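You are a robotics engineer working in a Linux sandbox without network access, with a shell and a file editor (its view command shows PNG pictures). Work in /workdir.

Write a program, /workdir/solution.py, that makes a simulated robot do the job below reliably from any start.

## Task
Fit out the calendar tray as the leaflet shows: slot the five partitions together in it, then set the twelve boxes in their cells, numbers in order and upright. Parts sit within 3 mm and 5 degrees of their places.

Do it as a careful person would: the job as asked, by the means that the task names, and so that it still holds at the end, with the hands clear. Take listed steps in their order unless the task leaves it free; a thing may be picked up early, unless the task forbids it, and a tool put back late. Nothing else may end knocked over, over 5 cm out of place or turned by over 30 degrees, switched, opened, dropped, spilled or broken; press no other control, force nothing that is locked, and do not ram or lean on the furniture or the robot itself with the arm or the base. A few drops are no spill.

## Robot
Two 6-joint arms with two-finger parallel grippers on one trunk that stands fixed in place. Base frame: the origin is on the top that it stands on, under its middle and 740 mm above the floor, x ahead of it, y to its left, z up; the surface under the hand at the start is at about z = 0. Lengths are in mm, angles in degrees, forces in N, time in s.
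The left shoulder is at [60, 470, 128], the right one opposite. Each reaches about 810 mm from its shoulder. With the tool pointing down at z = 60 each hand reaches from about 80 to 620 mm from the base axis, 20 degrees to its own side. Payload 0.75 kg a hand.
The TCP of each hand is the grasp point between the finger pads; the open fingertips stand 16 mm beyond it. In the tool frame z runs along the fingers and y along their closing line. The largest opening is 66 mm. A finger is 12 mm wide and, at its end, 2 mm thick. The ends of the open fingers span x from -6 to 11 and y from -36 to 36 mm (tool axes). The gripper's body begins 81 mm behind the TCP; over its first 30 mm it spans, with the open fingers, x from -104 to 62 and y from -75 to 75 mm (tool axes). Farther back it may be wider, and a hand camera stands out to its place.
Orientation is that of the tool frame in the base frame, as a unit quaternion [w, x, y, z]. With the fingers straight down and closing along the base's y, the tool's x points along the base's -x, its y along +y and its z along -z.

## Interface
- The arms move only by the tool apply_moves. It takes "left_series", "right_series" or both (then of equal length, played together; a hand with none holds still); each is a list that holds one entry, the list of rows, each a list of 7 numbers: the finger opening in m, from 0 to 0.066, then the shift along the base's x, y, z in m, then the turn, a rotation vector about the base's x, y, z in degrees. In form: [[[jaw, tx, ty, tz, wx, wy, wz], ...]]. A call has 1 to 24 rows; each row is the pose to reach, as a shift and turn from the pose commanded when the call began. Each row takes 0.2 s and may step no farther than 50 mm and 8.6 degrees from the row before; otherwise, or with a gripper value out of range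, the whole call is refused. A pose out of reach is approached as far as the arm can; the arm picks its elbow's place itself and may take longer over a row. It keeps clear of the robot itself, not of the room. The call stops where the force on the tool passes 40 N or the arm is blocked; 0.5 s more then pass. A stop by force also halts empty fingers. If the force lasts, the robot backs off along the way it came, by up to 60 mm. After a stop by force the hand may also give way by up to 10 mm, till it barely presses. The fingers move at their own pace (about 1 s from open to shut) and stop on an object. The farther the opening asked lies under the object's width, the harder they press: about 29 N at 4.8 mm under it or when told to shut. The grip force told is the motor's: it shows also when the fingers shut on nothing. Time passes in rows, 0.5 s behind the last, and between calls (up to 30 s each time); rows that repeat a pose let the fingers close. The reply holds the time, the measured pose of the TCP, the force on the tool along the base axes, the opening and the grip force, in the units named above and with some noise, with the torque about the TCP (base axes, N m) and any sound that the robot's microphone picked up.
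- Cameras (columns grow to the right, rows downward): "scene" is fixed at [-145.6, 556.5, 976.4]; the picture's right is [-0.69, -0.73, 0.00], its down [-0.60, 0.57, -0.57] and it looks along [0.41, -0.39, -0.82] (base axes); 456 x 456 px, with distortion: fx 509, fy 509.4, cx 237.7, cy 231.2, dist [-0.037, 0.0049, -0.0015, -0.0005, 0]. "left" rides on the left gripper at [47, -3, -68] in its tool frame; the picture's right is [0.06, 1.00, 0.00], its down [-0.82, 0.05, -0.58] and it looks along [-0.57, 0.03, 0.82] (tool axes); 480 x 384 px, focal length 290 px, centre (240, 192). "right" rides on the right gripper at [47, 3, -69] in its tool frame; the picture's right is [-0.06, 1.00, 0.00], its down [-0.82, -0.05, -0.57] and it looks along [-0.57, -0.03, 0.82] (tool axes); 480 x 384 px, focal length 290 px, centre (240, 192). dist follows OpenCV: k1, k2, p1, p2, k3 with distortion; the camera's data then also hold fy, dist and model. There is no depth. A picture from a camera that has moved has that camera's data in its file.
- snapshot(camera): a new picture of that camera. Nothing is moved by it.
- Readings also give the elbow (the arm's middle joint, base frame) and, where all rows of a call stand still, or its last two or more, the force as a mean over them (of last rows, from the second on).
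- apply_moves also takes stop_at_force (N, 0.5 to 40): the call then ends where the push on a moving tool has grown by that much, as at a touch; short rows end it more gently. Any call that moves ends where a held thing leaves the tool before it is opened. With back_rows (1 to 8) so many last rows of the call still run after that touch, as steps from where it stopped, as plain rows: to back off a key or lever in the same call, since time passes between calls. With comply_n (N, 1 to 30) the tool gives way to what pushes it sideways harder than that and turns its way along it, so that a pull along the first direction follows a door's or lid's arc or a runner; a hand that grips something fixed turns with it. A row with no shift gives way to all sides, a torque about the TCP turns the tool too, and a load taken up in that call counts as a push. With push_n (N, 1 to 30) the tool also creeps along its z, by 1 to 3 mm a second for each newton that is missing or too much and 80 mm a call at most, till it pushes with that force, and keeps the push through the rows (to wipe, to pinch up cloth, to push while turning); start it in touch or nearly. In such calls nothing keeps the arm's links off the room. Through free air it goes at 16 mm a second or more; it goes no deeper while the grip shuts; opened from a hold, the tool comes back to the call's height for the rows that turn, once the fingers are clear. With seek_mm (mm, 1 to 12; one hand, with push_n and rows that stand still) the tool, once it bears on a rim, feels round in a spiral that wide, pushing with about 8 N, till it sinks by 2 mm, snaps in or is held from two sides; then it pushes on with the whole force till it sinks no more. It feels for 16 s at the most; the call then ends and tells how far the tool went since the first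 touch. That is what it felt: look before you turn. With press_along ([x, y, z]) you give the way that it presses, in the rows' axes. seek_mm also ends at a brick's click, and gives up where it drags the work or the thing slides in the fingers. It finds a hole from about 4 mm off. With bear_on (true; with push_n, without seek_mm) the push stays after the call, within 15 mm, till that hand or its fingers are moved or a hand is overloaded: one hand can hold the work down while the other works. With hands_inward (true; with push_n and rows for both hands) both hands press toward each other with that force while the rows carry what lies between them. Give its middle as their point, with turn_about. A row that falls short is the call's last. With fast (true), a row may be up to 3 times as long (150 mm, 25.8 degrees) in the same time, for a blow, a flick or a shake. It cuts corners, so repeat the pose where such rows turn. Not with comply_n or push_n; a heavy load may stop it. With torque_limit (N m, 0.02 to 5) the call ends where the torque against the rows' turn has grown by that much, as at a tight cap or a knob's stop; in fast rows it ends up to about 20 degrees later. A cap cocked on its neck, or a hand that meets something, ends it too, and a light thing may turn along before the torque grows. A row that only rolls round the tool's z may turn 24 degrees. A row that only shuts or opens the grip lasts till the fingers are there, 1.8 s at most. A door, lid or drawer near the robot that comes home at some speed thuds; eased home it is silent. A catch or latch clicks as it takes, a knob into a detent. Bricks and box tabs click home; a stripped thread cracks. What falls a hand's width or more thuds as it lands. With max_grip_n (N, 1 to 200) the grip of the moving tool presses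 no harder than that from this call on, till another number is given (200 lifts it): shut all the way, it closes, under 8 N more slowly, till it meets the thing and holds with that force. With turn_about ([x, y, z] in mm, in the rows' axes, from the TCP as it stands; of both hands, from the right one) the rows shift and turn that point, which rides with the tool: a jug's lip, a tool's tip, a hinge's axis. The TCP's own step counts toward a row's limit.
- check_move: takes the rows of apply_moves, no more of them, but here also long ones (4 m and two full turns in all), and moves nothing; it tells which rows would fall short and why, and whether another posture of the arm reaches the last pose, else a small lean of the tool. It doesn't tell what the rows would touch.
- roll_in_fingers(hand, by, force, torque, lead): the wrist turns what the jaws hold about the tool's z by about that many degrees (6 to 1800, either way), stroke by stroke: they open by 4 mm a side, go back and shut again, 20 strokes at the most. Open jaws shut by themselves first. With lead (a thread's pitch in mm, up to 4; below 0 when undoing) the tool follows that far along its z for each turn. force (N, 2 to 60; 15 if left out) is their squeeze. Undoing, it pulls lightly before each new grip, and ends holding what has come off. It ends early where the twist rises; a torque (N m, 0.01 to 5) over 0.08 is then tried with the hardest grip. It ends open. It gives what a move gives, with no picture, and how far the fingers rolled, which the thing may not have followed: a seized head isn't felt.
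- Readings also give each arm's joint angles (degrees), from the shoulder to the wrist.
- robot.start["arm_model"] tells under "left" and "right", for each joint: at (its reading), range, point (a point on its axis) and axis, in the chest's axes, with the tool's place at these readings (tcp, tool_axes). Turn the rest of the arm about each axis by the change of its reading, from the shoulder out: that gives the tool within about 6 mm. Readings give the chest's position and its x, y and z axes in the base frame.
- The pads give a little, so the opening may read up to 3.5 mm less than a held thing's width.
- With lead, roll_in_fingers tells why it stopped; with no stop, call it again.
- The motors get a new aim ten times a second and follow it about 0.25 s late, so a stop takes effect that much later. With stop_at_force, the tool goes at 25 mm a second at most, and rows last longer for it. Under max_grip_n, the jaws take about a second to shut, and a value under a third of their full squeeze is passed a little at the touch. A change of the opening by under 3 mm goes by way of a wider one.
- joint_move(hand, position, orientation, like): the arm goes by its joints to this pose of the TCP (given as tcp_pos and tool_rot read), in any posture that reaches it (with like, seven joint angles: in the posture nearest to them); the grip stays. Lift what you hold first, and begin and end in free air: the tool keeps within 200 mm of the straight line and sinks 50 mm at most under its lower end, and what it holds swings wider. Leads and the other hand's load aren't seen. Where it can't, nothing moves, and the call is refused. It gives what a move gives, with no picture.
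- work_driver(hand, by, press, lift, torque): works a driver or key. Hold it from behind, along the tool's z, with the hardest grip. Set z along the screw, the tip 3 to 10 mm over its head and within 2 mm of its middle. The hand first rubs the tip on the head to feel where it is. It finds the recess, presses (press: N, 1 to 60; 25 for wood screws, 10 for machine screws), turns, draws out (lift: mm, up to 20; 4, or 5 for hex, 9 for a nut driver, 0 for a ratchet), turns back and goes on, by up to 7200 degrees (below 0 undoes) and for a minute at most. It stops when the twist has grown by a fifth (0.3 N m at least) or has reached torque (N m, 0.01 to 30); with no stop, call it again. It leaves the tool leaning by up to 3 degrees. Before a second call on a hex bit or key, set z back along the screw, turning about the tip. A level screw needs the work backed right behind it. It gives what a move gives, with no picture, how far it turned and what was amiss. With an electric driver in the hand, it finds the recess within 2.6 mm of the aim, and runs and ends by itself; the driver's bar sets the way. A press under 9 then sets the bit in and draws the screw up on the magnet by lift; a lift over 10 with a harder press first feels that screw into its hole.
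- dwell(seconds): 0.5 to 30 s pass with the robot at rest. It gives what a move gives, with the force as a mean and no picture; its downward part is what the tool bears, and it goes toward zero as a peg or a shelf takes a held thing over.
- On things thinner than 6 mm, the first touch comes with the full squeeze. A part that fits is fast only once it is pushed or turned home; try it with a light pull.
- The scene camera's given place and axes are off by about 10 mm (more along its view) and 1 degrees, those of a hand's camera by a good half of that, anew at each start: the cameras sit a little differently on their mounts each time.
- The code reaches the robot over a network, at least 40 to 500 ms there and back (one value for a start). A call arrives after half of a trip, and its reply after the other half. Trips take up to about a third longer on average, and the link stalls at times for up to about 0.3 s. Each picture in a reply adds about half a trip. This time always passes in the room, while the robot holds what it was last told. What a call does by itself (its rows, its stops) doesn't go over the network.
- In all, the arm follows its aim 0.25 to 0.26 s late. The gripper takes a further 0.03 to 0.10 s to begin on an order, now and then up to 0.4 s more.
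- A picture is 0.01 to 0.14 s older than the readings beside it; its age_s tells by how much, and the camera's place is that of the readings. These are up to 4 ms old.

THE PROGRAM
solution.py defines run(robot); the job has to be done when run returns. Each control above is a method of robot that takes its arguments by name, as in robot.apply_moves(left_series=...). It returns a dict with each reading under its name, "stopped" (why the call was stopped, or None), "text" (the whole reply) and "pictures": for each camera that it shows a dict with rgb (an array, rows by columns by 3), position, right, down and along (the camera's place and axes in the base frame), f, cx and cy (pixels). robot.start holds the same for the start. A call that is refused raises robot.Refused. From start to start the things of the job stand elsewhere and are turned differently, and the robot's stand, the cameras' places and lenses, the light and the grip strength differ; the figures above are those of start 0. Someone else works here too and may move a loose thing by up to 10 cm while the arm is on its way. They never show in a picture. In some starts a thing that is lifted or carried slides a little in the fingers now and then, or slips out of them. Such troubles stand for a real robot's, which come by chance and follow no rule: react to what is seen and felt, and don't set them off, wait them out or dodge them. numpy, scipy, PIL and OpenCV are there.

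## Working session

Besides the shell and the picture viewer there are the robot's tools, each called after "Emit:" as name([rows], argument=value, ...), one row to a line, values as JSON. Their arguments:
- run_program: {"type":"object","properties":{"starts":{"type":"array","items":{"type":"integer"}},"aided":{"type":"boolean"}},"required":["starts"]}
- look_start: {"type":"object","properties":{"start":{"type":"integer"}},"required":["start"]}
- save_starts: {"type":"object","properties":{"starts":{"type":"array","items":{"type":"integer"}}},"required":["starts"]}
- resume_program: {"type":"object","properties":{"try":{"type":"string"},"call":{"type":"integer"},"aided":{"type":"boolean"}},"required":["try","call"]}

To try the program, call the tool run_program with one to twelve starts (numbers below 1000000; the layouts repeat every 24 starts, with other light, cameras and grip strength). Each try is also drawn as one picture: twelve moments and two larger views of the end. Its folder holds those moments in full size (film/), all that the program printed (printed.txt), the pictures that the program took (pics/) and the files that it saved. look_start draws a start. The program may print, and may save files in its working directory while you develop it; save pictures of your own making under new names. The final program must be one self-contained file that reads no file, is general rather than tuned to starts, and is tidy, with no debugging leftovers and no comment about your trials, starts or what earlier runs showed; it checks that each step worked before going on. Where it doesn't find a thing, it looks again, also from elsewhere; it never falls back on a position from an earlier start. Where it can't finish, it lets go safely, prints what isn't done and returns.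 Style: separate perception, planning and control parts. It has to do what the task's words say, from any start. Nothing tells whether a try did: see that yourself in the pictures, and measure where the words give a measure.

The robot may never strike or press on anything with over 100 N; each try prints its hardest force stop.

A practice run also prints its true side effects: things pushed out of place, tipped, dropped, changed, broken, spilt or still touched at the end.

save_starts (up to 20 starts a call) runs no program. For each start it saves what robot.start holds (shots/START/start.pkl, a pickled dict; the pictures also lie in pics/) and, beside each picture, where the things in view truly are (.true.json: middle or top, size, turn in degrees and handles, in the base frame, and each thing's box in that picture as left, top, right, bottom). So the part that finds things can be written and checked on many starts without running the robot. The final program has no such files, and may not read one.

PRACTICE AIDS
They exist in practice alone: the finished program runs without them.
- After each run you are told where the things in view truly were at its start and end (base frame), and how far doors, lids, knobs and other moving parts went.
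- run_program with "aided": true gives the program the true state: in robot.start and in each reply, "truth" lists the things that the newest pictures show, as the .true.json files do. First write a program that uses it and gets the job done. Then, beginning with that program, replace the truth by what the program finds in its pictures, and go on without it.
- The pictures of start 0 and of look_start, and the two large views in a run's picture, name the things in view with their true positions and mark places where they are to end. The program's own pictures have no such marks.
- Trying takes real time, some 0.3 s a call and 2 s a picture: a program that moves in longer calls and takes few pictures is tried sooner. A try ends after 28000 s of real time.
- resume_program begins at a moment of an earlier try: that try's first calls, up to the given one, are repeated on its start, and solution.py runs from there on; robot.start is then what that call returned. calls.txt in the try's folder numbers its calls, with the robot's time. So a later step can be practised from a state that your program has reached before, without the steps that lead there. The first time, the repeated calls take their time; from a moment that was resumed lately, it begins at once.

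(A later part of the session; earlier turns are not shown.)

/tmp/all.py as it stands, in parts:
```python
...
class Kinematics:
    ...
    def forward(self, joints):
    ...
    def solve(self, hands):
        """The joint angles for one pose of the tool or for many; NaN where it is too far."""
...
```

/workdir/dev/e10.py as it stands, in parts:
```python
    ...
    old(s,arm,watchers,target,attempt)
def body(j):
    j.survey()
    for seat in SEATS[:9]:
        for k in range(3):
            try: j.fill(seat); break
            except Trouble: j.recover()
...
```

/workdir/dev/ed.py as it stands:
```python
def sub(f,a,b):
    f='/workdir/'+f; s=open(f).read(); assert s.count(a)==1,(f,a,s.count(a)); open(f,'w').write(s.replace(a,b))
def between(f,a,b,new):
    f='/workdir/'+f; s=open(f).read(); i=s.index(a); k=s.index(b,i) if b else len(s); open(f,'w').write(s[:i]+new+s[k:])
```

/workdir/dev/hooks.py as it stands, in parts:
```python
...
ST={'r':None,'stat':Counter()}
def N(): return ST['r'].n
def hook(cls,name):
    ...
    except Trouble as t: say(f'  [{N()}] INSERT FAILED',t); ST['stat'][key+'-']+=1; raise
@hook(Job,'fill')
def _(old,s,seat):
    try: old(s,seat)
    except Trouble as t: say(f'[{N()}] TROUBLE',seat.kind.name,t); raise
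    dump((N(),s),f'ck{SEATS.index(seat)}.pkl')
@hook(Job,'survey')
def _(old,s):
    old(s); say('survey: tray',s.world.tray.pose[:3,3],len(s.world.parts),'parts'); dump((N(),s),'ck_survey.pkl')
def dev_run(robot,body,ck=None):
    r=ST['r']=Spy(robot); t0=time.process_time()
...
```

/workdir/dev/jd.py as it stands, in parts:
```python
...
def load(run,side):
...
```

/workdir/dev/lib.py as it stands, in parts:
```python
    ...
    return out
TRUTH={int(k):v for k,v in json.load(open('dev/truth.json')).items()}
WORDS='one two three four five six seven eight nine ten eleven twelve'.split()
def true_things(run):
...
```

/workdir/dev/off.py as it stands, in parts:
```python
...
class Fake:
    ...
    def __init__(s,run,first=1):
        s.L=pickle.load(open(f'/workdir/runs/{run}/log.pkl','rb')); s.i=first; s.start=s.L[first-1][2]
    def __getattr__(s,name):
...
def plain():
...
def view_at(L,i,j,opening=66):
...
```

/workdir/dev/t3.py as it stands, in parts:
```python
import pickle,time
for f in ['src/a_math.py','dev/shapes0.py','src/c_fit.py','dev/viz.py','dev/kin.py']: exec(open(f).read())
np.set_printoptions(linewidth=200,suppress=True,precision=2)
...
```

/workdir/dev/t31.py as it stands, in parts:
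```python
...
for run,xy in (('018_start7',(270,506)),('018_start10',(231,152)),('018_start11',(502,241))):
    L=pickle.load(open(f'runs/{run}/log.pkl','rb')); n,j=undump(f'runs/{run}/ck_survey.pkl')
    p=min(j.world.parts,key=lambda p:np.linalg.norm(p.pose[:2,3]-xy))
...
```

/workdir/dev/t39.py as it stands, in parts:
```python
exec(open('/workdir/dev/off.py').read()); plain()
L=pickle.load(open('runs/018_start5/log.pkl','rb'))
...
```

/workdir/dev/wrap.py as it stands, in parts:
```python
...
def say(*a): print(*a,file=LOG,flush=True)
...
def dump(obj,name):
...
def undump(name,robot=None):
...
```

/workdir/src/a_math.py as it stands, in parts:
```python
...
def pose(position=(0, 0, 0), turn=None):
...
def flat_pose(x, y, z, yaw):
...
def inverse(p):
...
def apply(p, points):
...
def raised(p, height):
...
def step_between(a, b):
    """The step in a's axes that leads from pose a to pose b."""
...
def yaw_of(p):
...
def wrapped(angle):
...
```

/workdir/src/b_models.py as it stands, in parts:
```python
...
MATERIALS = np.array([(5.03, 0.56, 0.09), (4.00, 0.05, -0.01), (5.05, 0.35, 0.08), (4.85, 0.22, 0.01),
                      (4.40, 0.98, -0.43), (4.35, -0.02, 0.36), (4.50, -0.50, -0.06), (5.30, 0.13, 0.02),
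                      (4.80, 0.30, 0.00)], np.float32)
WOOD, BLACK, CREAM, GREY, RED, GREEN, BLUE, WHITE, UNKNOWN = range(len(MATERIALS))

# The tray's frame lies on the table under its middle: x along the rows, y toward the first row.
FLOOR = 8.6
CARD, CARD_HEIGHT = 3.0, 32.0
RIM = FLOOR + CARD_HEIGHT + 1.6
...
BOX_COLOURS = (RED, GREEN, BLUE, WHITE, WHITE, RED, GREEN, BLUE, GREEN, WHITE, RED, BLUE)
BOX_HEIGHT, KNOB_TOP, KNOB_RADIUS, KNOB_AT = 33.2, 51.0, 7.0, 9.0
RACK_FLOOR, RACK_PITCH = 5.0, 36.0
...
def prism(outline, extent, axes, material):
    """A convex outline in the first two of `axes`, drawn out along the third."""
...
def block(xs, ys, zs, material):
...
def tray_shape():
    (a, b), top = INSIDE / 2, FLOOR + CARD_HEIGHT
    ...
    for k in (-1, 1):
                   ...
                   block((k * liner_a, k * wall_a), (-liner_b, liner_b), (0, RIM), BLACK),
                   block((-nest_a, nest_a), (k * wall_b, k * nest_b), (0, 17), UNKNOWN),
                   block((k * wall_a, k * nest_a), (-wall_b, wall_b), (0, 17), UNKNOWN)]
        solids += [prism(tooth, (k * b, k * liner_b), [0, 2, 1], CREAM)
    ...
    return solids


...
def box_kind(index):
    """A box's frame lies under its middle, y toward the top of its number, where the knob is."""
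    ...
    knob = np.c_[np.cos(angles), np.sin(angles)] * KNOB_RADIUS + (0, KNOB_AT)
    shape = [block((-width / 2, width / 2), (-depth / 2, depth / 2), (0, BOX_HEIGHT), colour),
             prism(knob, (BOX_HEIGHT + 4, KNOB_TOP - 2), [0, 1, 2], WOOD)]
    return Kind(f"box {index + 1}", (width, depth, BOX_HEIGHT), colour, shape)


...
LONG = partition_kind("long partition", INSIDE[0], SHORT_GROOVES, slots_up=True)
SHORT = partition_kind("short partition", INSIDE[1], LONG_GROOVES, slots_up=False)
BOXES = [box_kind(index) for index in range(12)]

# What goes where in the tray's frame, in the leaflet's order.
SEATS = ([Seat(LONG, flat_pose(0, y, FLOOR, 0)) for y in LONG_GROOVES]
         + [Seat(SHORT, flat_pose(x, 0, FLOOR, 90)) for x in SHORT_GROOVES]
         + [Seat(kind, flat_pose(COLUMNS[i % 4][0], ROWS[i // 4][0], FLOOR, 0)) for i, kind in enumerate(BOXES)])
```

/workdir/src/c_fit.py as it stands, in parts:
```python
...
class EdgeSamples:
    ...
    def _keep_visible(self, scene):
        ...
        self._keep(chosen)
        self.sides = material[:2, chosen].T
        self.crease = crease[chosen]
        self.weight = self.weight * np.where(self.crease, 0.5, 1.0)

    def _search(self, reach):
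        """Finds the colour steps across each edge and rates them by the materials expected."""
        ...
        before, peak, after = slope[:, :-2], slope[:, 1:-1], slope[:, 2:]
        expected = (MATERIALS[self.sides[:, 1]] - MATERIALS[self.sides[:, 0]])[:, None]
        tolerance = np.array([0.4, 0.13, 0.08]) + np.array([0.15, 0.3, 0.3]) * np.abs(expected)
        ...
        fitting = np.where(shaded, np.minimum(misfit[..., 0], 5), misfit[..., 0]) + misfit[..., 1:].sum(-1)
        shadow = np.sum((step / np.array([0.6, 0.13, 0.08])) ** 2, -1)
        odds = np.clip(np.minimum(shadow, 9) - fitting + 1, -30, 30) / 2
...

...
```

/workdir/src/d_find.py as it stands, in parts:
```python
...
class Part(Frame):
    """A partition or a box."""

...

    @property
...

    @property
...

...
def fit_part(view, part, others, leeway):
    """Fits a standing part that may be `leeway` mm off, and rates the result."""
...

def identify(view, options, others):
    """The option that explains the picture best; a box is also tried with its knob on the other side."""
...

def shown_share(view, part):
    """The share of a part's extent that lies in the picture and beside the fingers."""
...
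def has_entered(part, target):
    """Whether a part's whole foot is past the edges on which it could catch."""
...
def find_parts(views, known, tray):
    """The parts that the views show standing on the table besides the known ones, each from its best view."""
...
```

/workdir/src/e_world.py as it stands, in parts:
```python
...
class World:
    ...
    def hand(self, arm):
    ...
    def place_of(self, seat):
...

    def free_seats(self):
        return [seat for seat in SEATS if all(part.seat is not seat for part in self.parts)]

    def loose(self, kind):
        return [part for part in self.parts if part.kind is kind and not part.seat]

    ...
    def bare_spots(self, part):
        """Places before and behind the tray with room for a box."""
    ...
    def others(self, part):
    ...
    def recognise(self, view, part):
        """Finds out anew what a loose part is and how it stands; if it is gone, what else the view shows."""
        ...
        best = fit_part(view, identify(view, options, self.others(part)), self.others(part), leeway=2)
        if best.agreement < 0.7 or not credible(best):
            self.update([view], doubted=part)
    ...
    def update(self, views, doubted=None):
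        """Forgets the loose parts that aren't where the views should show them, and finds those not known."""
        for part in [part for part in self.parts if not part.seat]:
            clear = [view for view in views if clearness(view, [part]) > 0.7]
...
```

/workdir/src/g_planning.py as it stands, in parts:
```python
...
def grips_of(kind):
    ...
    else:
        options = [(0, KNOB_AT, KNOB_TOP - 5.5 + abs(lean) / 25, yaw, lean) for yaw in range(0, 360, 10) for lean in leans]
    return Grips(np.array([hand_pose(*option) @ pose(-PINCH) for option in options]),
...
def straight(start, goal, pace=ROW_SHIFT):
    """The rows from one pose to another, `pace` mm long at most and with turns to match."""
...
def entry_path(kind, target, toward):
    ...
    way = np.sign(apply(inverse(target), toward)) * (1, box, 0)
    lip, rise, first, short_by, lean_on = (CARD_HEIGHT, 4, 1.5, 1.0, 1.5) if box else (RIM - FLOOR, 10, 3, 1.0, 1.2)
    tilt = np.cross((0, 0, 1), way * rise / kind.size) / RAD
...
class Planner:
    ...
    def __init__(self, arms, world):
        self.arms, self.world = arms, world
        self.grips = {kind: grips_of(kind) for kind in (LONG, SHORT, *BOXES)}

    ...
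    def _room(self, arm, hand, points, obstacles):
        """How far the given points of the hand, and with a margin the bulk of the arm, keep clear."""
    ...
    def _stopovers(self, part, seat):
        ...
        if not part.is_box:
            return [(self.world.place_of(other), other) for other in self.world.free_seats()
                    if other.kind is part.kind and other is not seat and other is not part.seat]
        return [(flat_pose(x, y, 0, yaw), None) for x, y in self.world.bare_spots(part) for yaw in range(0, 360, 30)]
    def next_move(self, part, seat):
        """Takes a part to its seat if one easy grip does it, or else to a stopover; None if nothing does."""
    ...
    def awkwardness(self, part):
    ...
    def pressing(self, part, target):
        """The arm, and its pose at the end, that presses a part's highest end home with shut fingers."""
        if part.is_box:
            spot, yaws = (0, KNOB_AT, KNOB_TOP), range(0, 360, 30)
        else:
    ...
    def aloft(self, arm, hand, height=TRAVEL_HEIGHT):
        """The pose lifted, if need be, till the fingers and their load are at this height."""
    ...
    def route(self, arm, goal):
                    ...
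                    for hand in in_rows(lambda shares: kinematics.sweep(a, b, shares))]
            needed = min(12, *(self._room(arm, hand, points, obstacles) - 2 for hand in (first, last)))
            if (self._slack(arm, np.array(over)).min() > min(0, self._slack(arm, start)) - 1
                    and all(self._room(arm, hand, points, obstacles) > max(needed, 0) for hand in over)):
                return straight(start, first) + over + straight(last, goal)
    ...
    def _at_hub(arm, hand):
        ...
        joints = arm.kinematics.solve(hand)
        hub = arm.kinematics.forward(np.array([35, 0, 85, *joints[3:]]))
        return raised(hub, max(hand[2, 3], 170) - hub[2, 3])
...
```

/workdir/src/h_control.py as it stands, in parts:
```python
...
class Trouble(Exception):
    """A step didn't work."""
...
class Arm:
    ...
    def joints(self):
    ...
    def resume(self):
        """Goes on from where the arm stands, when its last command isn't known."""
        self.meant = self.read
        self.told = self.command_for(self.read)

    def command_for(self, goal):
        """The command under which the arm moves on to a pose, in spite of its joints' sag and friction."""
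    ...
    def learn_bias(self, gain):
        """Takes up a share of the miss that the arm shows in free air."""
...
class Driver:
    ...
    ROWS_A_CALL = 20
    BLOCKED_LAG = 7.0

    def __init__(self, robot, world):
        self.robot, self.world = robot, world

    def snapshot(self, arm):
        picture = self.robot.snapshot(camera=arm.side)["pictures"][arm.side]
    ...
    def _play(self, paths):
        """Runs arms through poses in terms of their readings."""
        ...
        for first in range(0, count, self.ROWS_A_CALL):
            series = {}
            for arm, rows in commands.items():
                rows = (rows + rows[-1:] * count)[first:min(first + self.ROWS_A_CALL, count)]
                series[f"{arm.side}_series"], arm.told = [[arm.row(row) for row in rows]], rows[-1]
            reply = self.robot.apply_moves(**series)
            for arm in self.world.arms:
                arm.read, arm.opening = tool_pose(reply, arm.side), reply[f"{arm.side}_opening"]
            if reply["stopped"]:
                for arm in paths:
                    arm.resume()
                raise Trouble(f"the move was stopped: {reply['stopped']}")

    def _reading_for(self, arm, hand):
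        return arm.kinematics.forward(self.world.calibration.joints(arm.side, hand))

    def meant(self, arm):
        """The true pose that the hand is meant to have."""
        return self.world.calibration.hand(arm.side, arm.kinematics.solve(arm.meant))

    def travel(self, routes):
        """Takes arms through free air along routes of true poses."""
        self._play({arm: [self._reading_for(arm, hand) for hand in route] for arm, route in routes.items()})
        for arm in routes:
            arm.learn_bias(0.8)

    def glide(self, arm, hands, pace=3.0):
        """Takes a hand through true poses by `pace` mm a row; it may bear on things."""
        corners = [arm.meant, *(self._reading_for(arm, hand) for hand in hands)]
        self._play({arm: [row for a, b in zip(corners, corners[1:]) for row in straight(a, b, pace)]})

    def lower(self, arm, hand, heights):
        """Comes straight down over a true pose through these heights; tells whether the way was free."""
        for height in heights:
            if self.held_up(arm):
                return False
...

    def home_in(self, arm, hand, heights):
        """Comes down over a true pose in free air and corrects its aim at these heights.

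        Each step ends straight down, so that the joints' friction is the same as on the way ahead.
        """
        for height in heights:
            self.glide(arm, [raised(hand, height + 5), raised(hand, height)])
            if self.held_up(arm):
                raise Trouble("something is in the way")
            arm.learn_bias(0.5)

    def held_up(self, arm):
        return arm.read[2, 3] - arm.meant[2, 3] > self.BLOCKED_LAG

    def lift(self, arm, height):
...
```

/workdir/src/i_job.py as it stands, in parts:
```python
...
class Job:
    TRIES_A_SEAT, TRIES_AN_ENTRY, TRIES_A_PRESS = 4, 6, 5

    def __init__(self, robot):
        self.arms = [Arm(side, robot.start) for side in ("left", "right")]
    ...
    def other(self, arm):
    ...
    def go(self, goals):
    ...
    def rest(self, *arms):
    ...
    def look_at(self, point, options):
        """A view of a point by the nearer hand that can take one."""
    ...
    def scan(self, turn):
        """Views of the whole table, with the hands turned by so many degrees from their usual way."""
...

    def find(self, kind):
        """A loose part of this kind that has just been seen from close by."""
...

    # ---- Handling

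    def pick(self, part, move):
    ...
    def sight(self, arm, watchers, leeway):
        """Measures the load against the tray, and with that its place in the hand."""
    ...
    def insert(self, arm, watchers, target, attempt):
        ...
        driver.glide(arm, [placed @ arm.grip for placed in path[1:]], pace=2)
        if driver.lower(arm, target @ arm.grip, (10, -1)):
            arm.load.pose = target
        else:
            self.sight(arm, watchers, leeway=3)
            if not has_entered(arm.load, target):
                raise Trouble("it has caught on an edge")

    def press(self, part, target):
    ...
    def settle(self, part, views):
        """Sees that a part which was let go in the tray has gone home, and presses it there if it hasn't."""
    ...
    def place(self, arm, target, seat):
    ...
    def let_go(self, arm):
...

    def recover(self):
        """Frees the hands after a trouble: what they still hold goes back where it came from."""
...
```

```bash
cd /workdir; cp -r src /tmp/src_018; cat > /tmp/p2.py <<'E'
exec(open('dev/ed.py').read())
# heights
sub('src/b_models.py','FLOOR = 8.6','FLOOR = 10.0')
sub('src/b_models.py','BOX_HEIGHT, KNOB_TOP, KNOB_RADIUS, KNOB_AT = 33.2, 51.0, 7.0, 9.0','BOX_BEVEL, BOX_HEIGHT, KNOB_TOP, KNOB_RADIUS, KNOB_AT = 1.9, 35.0, 51.0, 7.0, 9.0')
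sub('src/b_models.py','(0, BOX_HEIGHT), colour),\n             prism(knob, (BOX_HEIGHT + 4, KNOB_TOP - 2), [0, 1, 2], WOOD)]','(BOX_BEVEL, BOX_HEIGHT), colour),\n             prism(knob, (BOX_HEIGHT + 4, KNOB_TOP), [0, 1, 2], WOOD)]')
sub('src/b_models.py','''(k * wall_b, k * nest_b), (0, 17), UNKNOWN),
                   block((k * wall_a, k * nest_a), (-wall_b, wall_b), (0, 17), UNKNOWN)]''','''(k * wall_b, k * nest_b), (0, NEST), UNKNOWN),
                   block((k * wall_a, k * nest_a), (-wall_b, wall_b), (0, NEST), UNKNOWN)]''')
sub('src/b_models.py','FLOOR = 10.0','FLOOR, NEST = 10.0, 18.5')
sub('src/g_planning.py','KNOB_TOP - 5.5 + abs(lean) / 25','KNOB_TOP - 4 + abs(lean) / 25')
sub('src/g_planning.py','(CARD_HEIGHT, 4, 1.5, 1.0, 1.5) if box','(CARD_HEIGHT - BOX_BEVEL, 4, 1.5, 1.0, 1.5) if box')
# shaded faces
sub('src/b_models.py','''WOOD, BLACK, CREAM''','''SHADE = np.array([-0.9, 0.25, 0.05])  # What an upright face gains where only the table lights it.
WOOD, BLACK, CREAM''')
sub('src/c_fit.py','''        self.sides = material[:2, chosen].T
''','''        self.sides, self.upright = material[:2, chosen].T, np.abs(normal[:2, chosen, 2].T) < 0.5
''')
between('src/c_fit.py','        expected = (MATERIALS[self.sides[:, 1]]','        shadow = np.sum','''        lit = MATERIALS[self.sides[:, 1]] - MATERIALS[self.sides[:, 0]]
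        dim = lit + np.outer(self.upright @ (-1, 1), SHADE)
        fitting = np.minimum(self._misfit(step, lit[:, None]), self._misfit(step, dim[:, None]) + 2)
''')
sub('src/c_fit.py','''    def _search(self, reach):''','''    def _misfit(self, step, expected):
        """How unlike the expected one a colour step is; wood may lie in a shadow."""
        tolerance = np.array([0.4, 0.13, 0.08]) + np.array([0.15, 0.3, 0.3]) * np.abs(expected)
        misfit = ((step - expected) / tolerance) ** 2
        shaded = ((self.sides == WOOD) @ (1, -1))[:, None] * (step - expected)[..., 0] > 0
        return np.where(shaded, np.minimum(misfit[..., 0], 5), misfit[..., 0]) + misfit[..., 1:].sum(-1)

    def _search(self, reach):''')
# identify
between('src/d_find.py','def identify(view','def shown_share','''def lookalikes(part):
    """The parts of this one's colour, in the ways that they could stand in its place."""
    if part.is_box:
        return [Part(kind, part.pose @ flat_pose(0, 0, 0, turn))
                for kind in BOXES if kind.colour == part.kind.colour for turn in (0, 90)]
    return [Part(kind, part.pose @ pose((along, 0, 0))) for kind in (LONG, SHORT) for along in (0, -15, 15, -30, 30)]


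def identify(view, options, others):
    """The part that explains the picture best, among the options and those near the best of them."""
    rated = []
    for _ in range(2):
        fitted = [fit_part(view, part, others, leeway=4) for part in options]
        turned = [Part(part.kind, part.pose @ flat_pose(0, 0, 0, 180))
                  for part in fitted if part.is_box and part.agreement > 0.4]
        rated += fitted + [fit_part(view, part, others, leeway=0.5) for part in turned]
        best = max(rated, key=lambda part: part.merit)
        if not 0.4 < best.agreement < 0.93:
            break
        options = lookalikes(best)
    return best


''')
between('src/e_world.py','''        if part.is_box:
            options = [Part(kind''','        if best.agreement < 0.7','''        best = fit_part(view, identify(view, lookalikes(part), self.others(part)), self.others(part), leeway=2)
''')
# routes
sub('src/g_planning.py','np.array([35, 0, 85, *joints[3:]])','np.array([min(joints[0], 35), 0, 85, *joints[3:]])')
# control
between('src/h_control.py','    def travel(self','    def lower(self','''    def travel(self, routes):
        """Takes arms through free air along routes of true poses."""
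        self._play({arm: [self._reading_for(arm, hand) for hand in route] for arm, route in routes.items()})
        for arm in routes:
            arm.learn_bias(0.25)

    def _creep(self, arm, readings, pace):
        corners = [arm.meant, *readings]
        self._play({arm: [row for a, b in zip(corners, corners[1:]) for row in straight(a, b, pace)]})

    def glide(self, arm, hands, pace=3.0):
        """Takes a hand through true poses by `pace` mm a row; it may bear on things."""
        self._creep(arm, [self._reading_for(arm, hand) for hand in hands], pace)

''')
between('src/h_control.py','    def home_in','    def held_up','''    def home_in(self, arm, hand, heights):
        """Comes down over a true pose in free air and corrects its aim at these heights.

        Shoulder and elbow take a run-up to each, so that they slide the same way as on the way ahead.
        """
        for height in heights:
            goal = self._reading_for(arm, raised(hand, height))
            run_up = arm.kinematics.forward(arm.kinematics.solve(goal) - self.RUN_UP)
            self._creep(arm, [run_up, run_up, goal], pace=3)
            if height < heights[0] and self.held_up(arm):
                raise Trouble("something is in the way")
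            arm.learn_bias(0.5)

''')
sub('src/h_control.py','    BLOCKED_LAG = 7.0\n','    BLOCKED_LAG = 7.0\n    RUN_UP = np.array([0, 0.6, 0.6, 0, -1.2, 0])\n')
# job
sub('src/i_job.py','''        if driver.lower(arm, target @ arm.grip, (10, -1)):
            arm.load.pose = target
        else:
            self.sight(arm, watchers, leeway=3)
            if not has_entered(arm.load, target):
                raise Trouble("it has caught on an edge")
''','''        driver.lower(arm, target @ arm.grip, (10, -1))
        arm.load.pose = self.world.hand(arm) @ inverse(arm.grip)
        if step_between(target, arm.load.pose)[2] > self.SURELY_INSIDE:
            self.sight(arm, watchers, leeway=3)
            if not has_entered(arm.load, target):
                raise Trouble("it has caught on an edge")
''')
sub('src/i_job.py','TRIES_A_PRESS = 4, 6, 5\n','TRIES_A_PRESS = 4, 6, 5\n    SURELY_INSIDE = 11.0\n')
between('src/i_job.py','    def find(self','    # ---- Handling','''    def examine(self, part, attempt):
        """Looks at a loose part from close by; tells whether it, or one like it, stands there."""
        turns = np.roll((90, -90, 60, -60, 120, -120, 30, -30, 150, -150, 0, 180), -2 * attempt)
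        view = self.look_at(part.middle, [(yaw_of(part.pose) + turn, slope, distance)
                                          for distance in (230, 290) for turn in turns for slope in (55, 65, 45)])
        return self.world.recognise(view, part)

    def find(self, kind):
        """A loose part of this kind that has just been seen from close by."""
        examined = []
        for attempt in range(self.TRIES_A_SEARCH):
            alike = [part for part in self.world.loose() if part.kind.colour == kind.colour and part not in examined
                     and self.planner.awkwardness(part) < np.inf]
            if alike:
                part = min(alike, key=lambda part: (part.kind is not kind, self.planner.awkwardness(part)))
                examined.append(part)
                if self.examine(part, attempt) and part.kind is kind:
                    return part
            else:
                self.world.update(self.scan(15 * (-1) ** attempt))
        raise Trouble(f"no {kind.name} is to be seen")

''')
sub('src/i_job.py','TRIES_A_SEAT, TRIES_AN_ENTRY, TRIES_A_PRESS = 4, 6, 5','TRIES_A_SEAT, TRIES_A_SEARCH, TRIES_AN_ENTRY, TRIES_A_PRESS = 4, 9, 6, 5')
sub('src/e_world.py','''    def loose(self, kind):
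        return [part for part in self.parts if part.kind is kind and not part.seat]''','''    def loose(self):
        return [part for part in self.parts if not part.seat]''')
sub('src/e_world.py','for part in [part for part in self.parts if not part.seat]:','for part in self.loose():')
E
python /tmp/p2.py; cat > dev/t40.py <<'E'
# survey regression: the parts found in the logged survey views against the truth
exec(open('/workdir/dev/off.py').read()); plain()
import json
TR=json.load(open('dev/truth.json')); NUM='one two three four five six seven eight nine ten eleven twelve'.split()
for run in sys.argv[1:]:
    L=pickle.load(open(f'runs/{run}/log.pkl','rb')); n,j=undump(f'runs/{run}/ck_survey.pkl'); s=int(run.split('start')[1])%24
    V=[view_at(L,i,j) for i in range(1,n+1) if L[i][0]=='snapshot'][:14]; t0=time.time()
    F=find_parts(V,[],j.world.tray); bad=[]
    T=[t for t in TR[str(s)] if t['name'].endswith(('box','partition'))]; used=set()
    for t in T:
        nm=t['name'] if 'partition' in t['name'] else f"box {NUM.index(t['name'].split()[1])+1}"
        p=min(F,key=lambda p:np.linalg.norm(p.pose[:2,3]-t['centre'][:2])); d=np.linalg.norm(p.pose[:2,3]-t['centre'][:2]); used.add(p)
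        dy=wrapped(yaw_of(p.pose)-t['yaw']); 
        if p.kind.name!=nm or d>14 or (p.is_box and abs(dy)>5): bad.append((nm,p.kind.name,round(d),round(dy)))
    print(run,len(T),len(F),bad,'extra',[(p.kind.name,*p.pose[:2,3].round().tolist()) for p in F if p not in used],round(time.time()-t0))
E
(OMP_NUM_THREADS=1 OPENBLAS_NUM_THREADS=1 python dev/t40.py 018_start{0,1,2,3,5,6} & OMP_NUM_THREADS=1 OPENBLAS_NUM_THREADS=1 python dev/t40.py 018_start{7,8,9,10,11,12}; wait) 2>&1 | tail -20
```

```text
018_start0 16 17 [] extra [('box 12', 71.0, 120.0)] 5
018_start1 16 17 [] extra [('box 12', 41.0, 300.0)] 5
018_start2 16 17 [] extra [('box 12', 101.0, 214.0)] 6
018_start3 16 17 [('box 8', 'box 12', 9, 0)] extra [('box 12', 280.0, 476.0)] 6
018_start5 16 18 [] extra [('box 12', 254.0, 266.0), ('long partition', 725.0, 704.0)] 9
018_start6 16 17 [] extra [('box 12', 377.0, 428.0)] 7
018_start7 16 17 [] extra [('box 1', 258.0, -232.0)] 6
018_start8 16 17 [] extra [('box 12', 390.0, 339.0)] 6
018_start9 16 17 [] extra [('box 12', 480.0, 160.0)] 6
018_start10 16 17 [] extra [('box 12', 209.0, 435.0)] 6
018_start11 16 17 [] extra [('box 12', 139.0, 153.0)] 7
018_start12 16 19 [] extra [('box 12', 332.0, 327.0), ('short partition', 708.0, 661.0), ('long partition', 729.0, 185.0)] 6
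```

```bash
cd /workdir; cat > /tmp/p3.py <<'E'
exec(open('dev/ed.py').read())
sub('src/h_control.py','''        self.meant = self.read
        self.told = self.command_for(self.read)
''','''        self.meant, self.trips = self.read, 0
        self.told = self.command_for(self.read)
''')
sub('src/h_control.py','''            arm.learn_bias(0.25)
''','''            arm.trips += 1
            arm.learn_bias(max(0.25, 1 / arm.trips))
''')
sub('src/h_control.py','''        return arm.kinematics.forward(self.world.calibration.joints(arm.side, hand))

    def meant(self, arm):
        """The true pose that the hand is meant to have."""
        return self.world.calibration.hand(arm.side, arm.kinematics.solve(arm.meant))
''','''        joints = self.world.calibration.joints(arm.side, hand)
        if np.isnan(joints).any():
            raise Trouble("it is out of reach")
        return arm.kinematics.forward(joints)
''')
sub('src/g_planning.py','''            needed = min(12, *(self._room(arm, hand, points, obstacles) - 2 for hand in (first, last)))
''','''            at_first, at_last = (self._room(arm, hand, points, obstacles) - 2 for hand in (first, last))
            needed = min(12, at_first, max(at_last, 0))
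''')
sub('src/g_planning.py','> max(needed, 0) for hand in over','> needed for hand in over')
sub('src/e_world.py','''    def free_seats(self):
        return [seat for seat in SEATS if all(part.seat is not seat for part in self.parts)]
''','''    def free_seats(self, kinds=KINDS):
        return [seat for seat in SEATS if seat.kind in kinds and all(part.seat is not seat for part in self.parts)]
''')
sub('src/b_models.py','''BOXES = [box_kind(index) for index in range(12)]
''','''BOXES = [box_kind(index) for index in range(12)]
KINDS = (LONG, SHORT, *BOXES)
''')
sub('src/g_planning.py','for kind in (LONG, SHORT, *BOXES)}','for kind in KINDS}')
sub('src/g_planning.py','''other in self.world.free_seats()
                    if other.kind is part.kind and other is not seat and other is not part.seat]''','''other in self.world.free_seats([part.kind])
                    if other is not seat]''')
between('src/i_job.py','    def recover(self',None,'''    def lay_down(self, arm):
        """Brings the load down on bare table till it bears there, wherever it hangs in the hand, and lets go."""
        for x, y in self.world.bare_spots(arm.load):
            spot = flat_pose(x, y, 0, yaw_of(arm.load.pose))
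            route = self.planner.route(arm, self.planner.aloft(arm, spot @ arm.grip))
            if route:
                self.driver.travel({arm: route})
                self.driver.lower(arm, spot @ arm.grip, range(60, -9, -6))
                arm.load.pose = spot
                self.let_go(arm)
                return
        raise Trouble("there is no room to put it down")

    def free_hands(self):
        """After a trouble, puts what the hands still hold back where it came from."""
        for arm in self.arms:
            if arm.holds:
                self.rest(self.other(arm))
                try:
                    self.place(arm, *arm.source)
                except Trouble:
                    if arm.holds:
                        self.lay_down(arm)
            if arm.load:
                arm.load.pose = arm.source[0]
                self.let_go(arm)

    # ---- The steps

    def fill(self, kind):
        """Brings a part of this kind to the farthest of its free seats, which leaves the nearer ones as stopovers."""
        part = self.find(kind)
        seat = max(self.world.free_seats([kind]),
                   key=lambda seat: np.linalg.norm(self.world.place_of(seat)[:2, 3] - part.pose[:2, 3]))
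        while part.seat is not seat:
            move = self.planner.next_move(part, seat)
            if move is None:
                raise Trouble("no hand can take it there")
            self.pick(part, move)
            self.place(move.arm, move.target, move.seat)

    def inspect(self, kinds):
        """Sees that the seated parts of these kinds are still home."""
        tray = self.world.tray.pose
        views = [self.look_at(apply(tray, (along, 0, RIM)), [(yaw_of(tray) + turn + aside, slope, 270)
                                                             for aside in (0, 25, -25) for slope in (55, 65, 45)])
                 for along, turn in ((-30, 40), (30, 140))]
        for part in [part for part in self.world.parts if part.seat and part.kind in kinds]:
            self.settle(part, views)

    def attempt(self, name, step, *arguments):
        """Runs a step with free hands; tells whether it worked."""
        try:
            self.free_hands()
            step(*arguments)
            return True
        except Trouble as trouble:
            print(f"{name}: {trouble}")
            return False

    def complete(self, kinds, must_wait):
        """Fills the seats of these kinds in their order; where they `must_wait`, none is passed over."""
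        for _ in range(self.ROUNDS):
            for kind in kinds:
                failures = 0
                while self.world.free_seats([kind]) and failures < self.TRIES_A_KIND:
                    failures += not self.attempt(kind.name, self.fill, kind)
                if must_wait and self.world.free_seats([kind]):
                    break
            if self.attempt("inspection", self.inspect, kinds) and not self.world.free_seats(kinds):
                return True
        return not self.world.free_seats(kinds)

    def run(self):
        if self.attempt("survey", self.survey) and self.complete((LONG, SHORT), must_wait=True):
            self.complete(BOXES, must_wait=False)

    def finish(self):
        """Takes the hands away, empty, and says what is left to do."""
        for _ in range(3):
            if self.attempt("withdrawing", self.rest, *self.arms):
                break
        missing = [seat.kind.name for seat in self.world.free_seats()]
        print(f"Not done: {', '.join(missing)}." if missing else "The tray is fitted out.")


def run(robot):
    job = Job(robot)
    try:
        job.run()
    finally:
        job.finish()
''')
sub('src/i_job.py','TRIES_A_SEAT, TRIES_A_SEARCH, TRIES_AN_ENTRY, TRIES_A_PRESS = 4, 9, 6, 5','ROUNDS, TRIES_A_KIND, TRIES_A_SEARCH, TRIES_AN_ENTRY, TRIES_A_PRESS = 3, 4, 8, 6, 5')
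sub('src/h_control.py','''            reply = self.robot.apply_moves(**series)
''','''            try:
                reply = self.robot.apply_moves(**series)
            except self.robot.Refused as refusal:
                for arm in paths:
                    arm.told, arm.meant = before[arm], arm.read
                raise Trouble(f"the move was refused: {refusal}") from refusal
''')
sub('src/h_control.py','''            series = {}
''','''            series, before = {}, {arm: arm.told for arm in commands}
''')
between('dev/hooks.py',"@hook(Job,'fill')","@hook(Job,'survey')",'''@hook(Job,'fill')
def _(old,s,kind):
    try: old(s,kind)
    except Trouble as t: say(f'[{N()}] TROUBLE',kind.name,t); raise
    dump((N(),s),f'ck{16-len(s.world.free_seats())}.pkl')
@hook(Job,'inspect')
def _(old,s,kinds):
    say(f'== [{N()}] INSPECT'); n=N(); old(s,kinds); ST['stat']['insp'+str(N()-n)]+=1
''')
open('dev/full.py','w').write('''def body(j):
    try: j.run()
    finally: j.finish()
def run(robot): dev_run(robot,body)
''')
E
python /tmp/p3.py && dev/mk.sh dev/hooks.py dev/full.py; grep -n "driver.meant\|\.meant(" src/*.py
```

```text
(no output)
```

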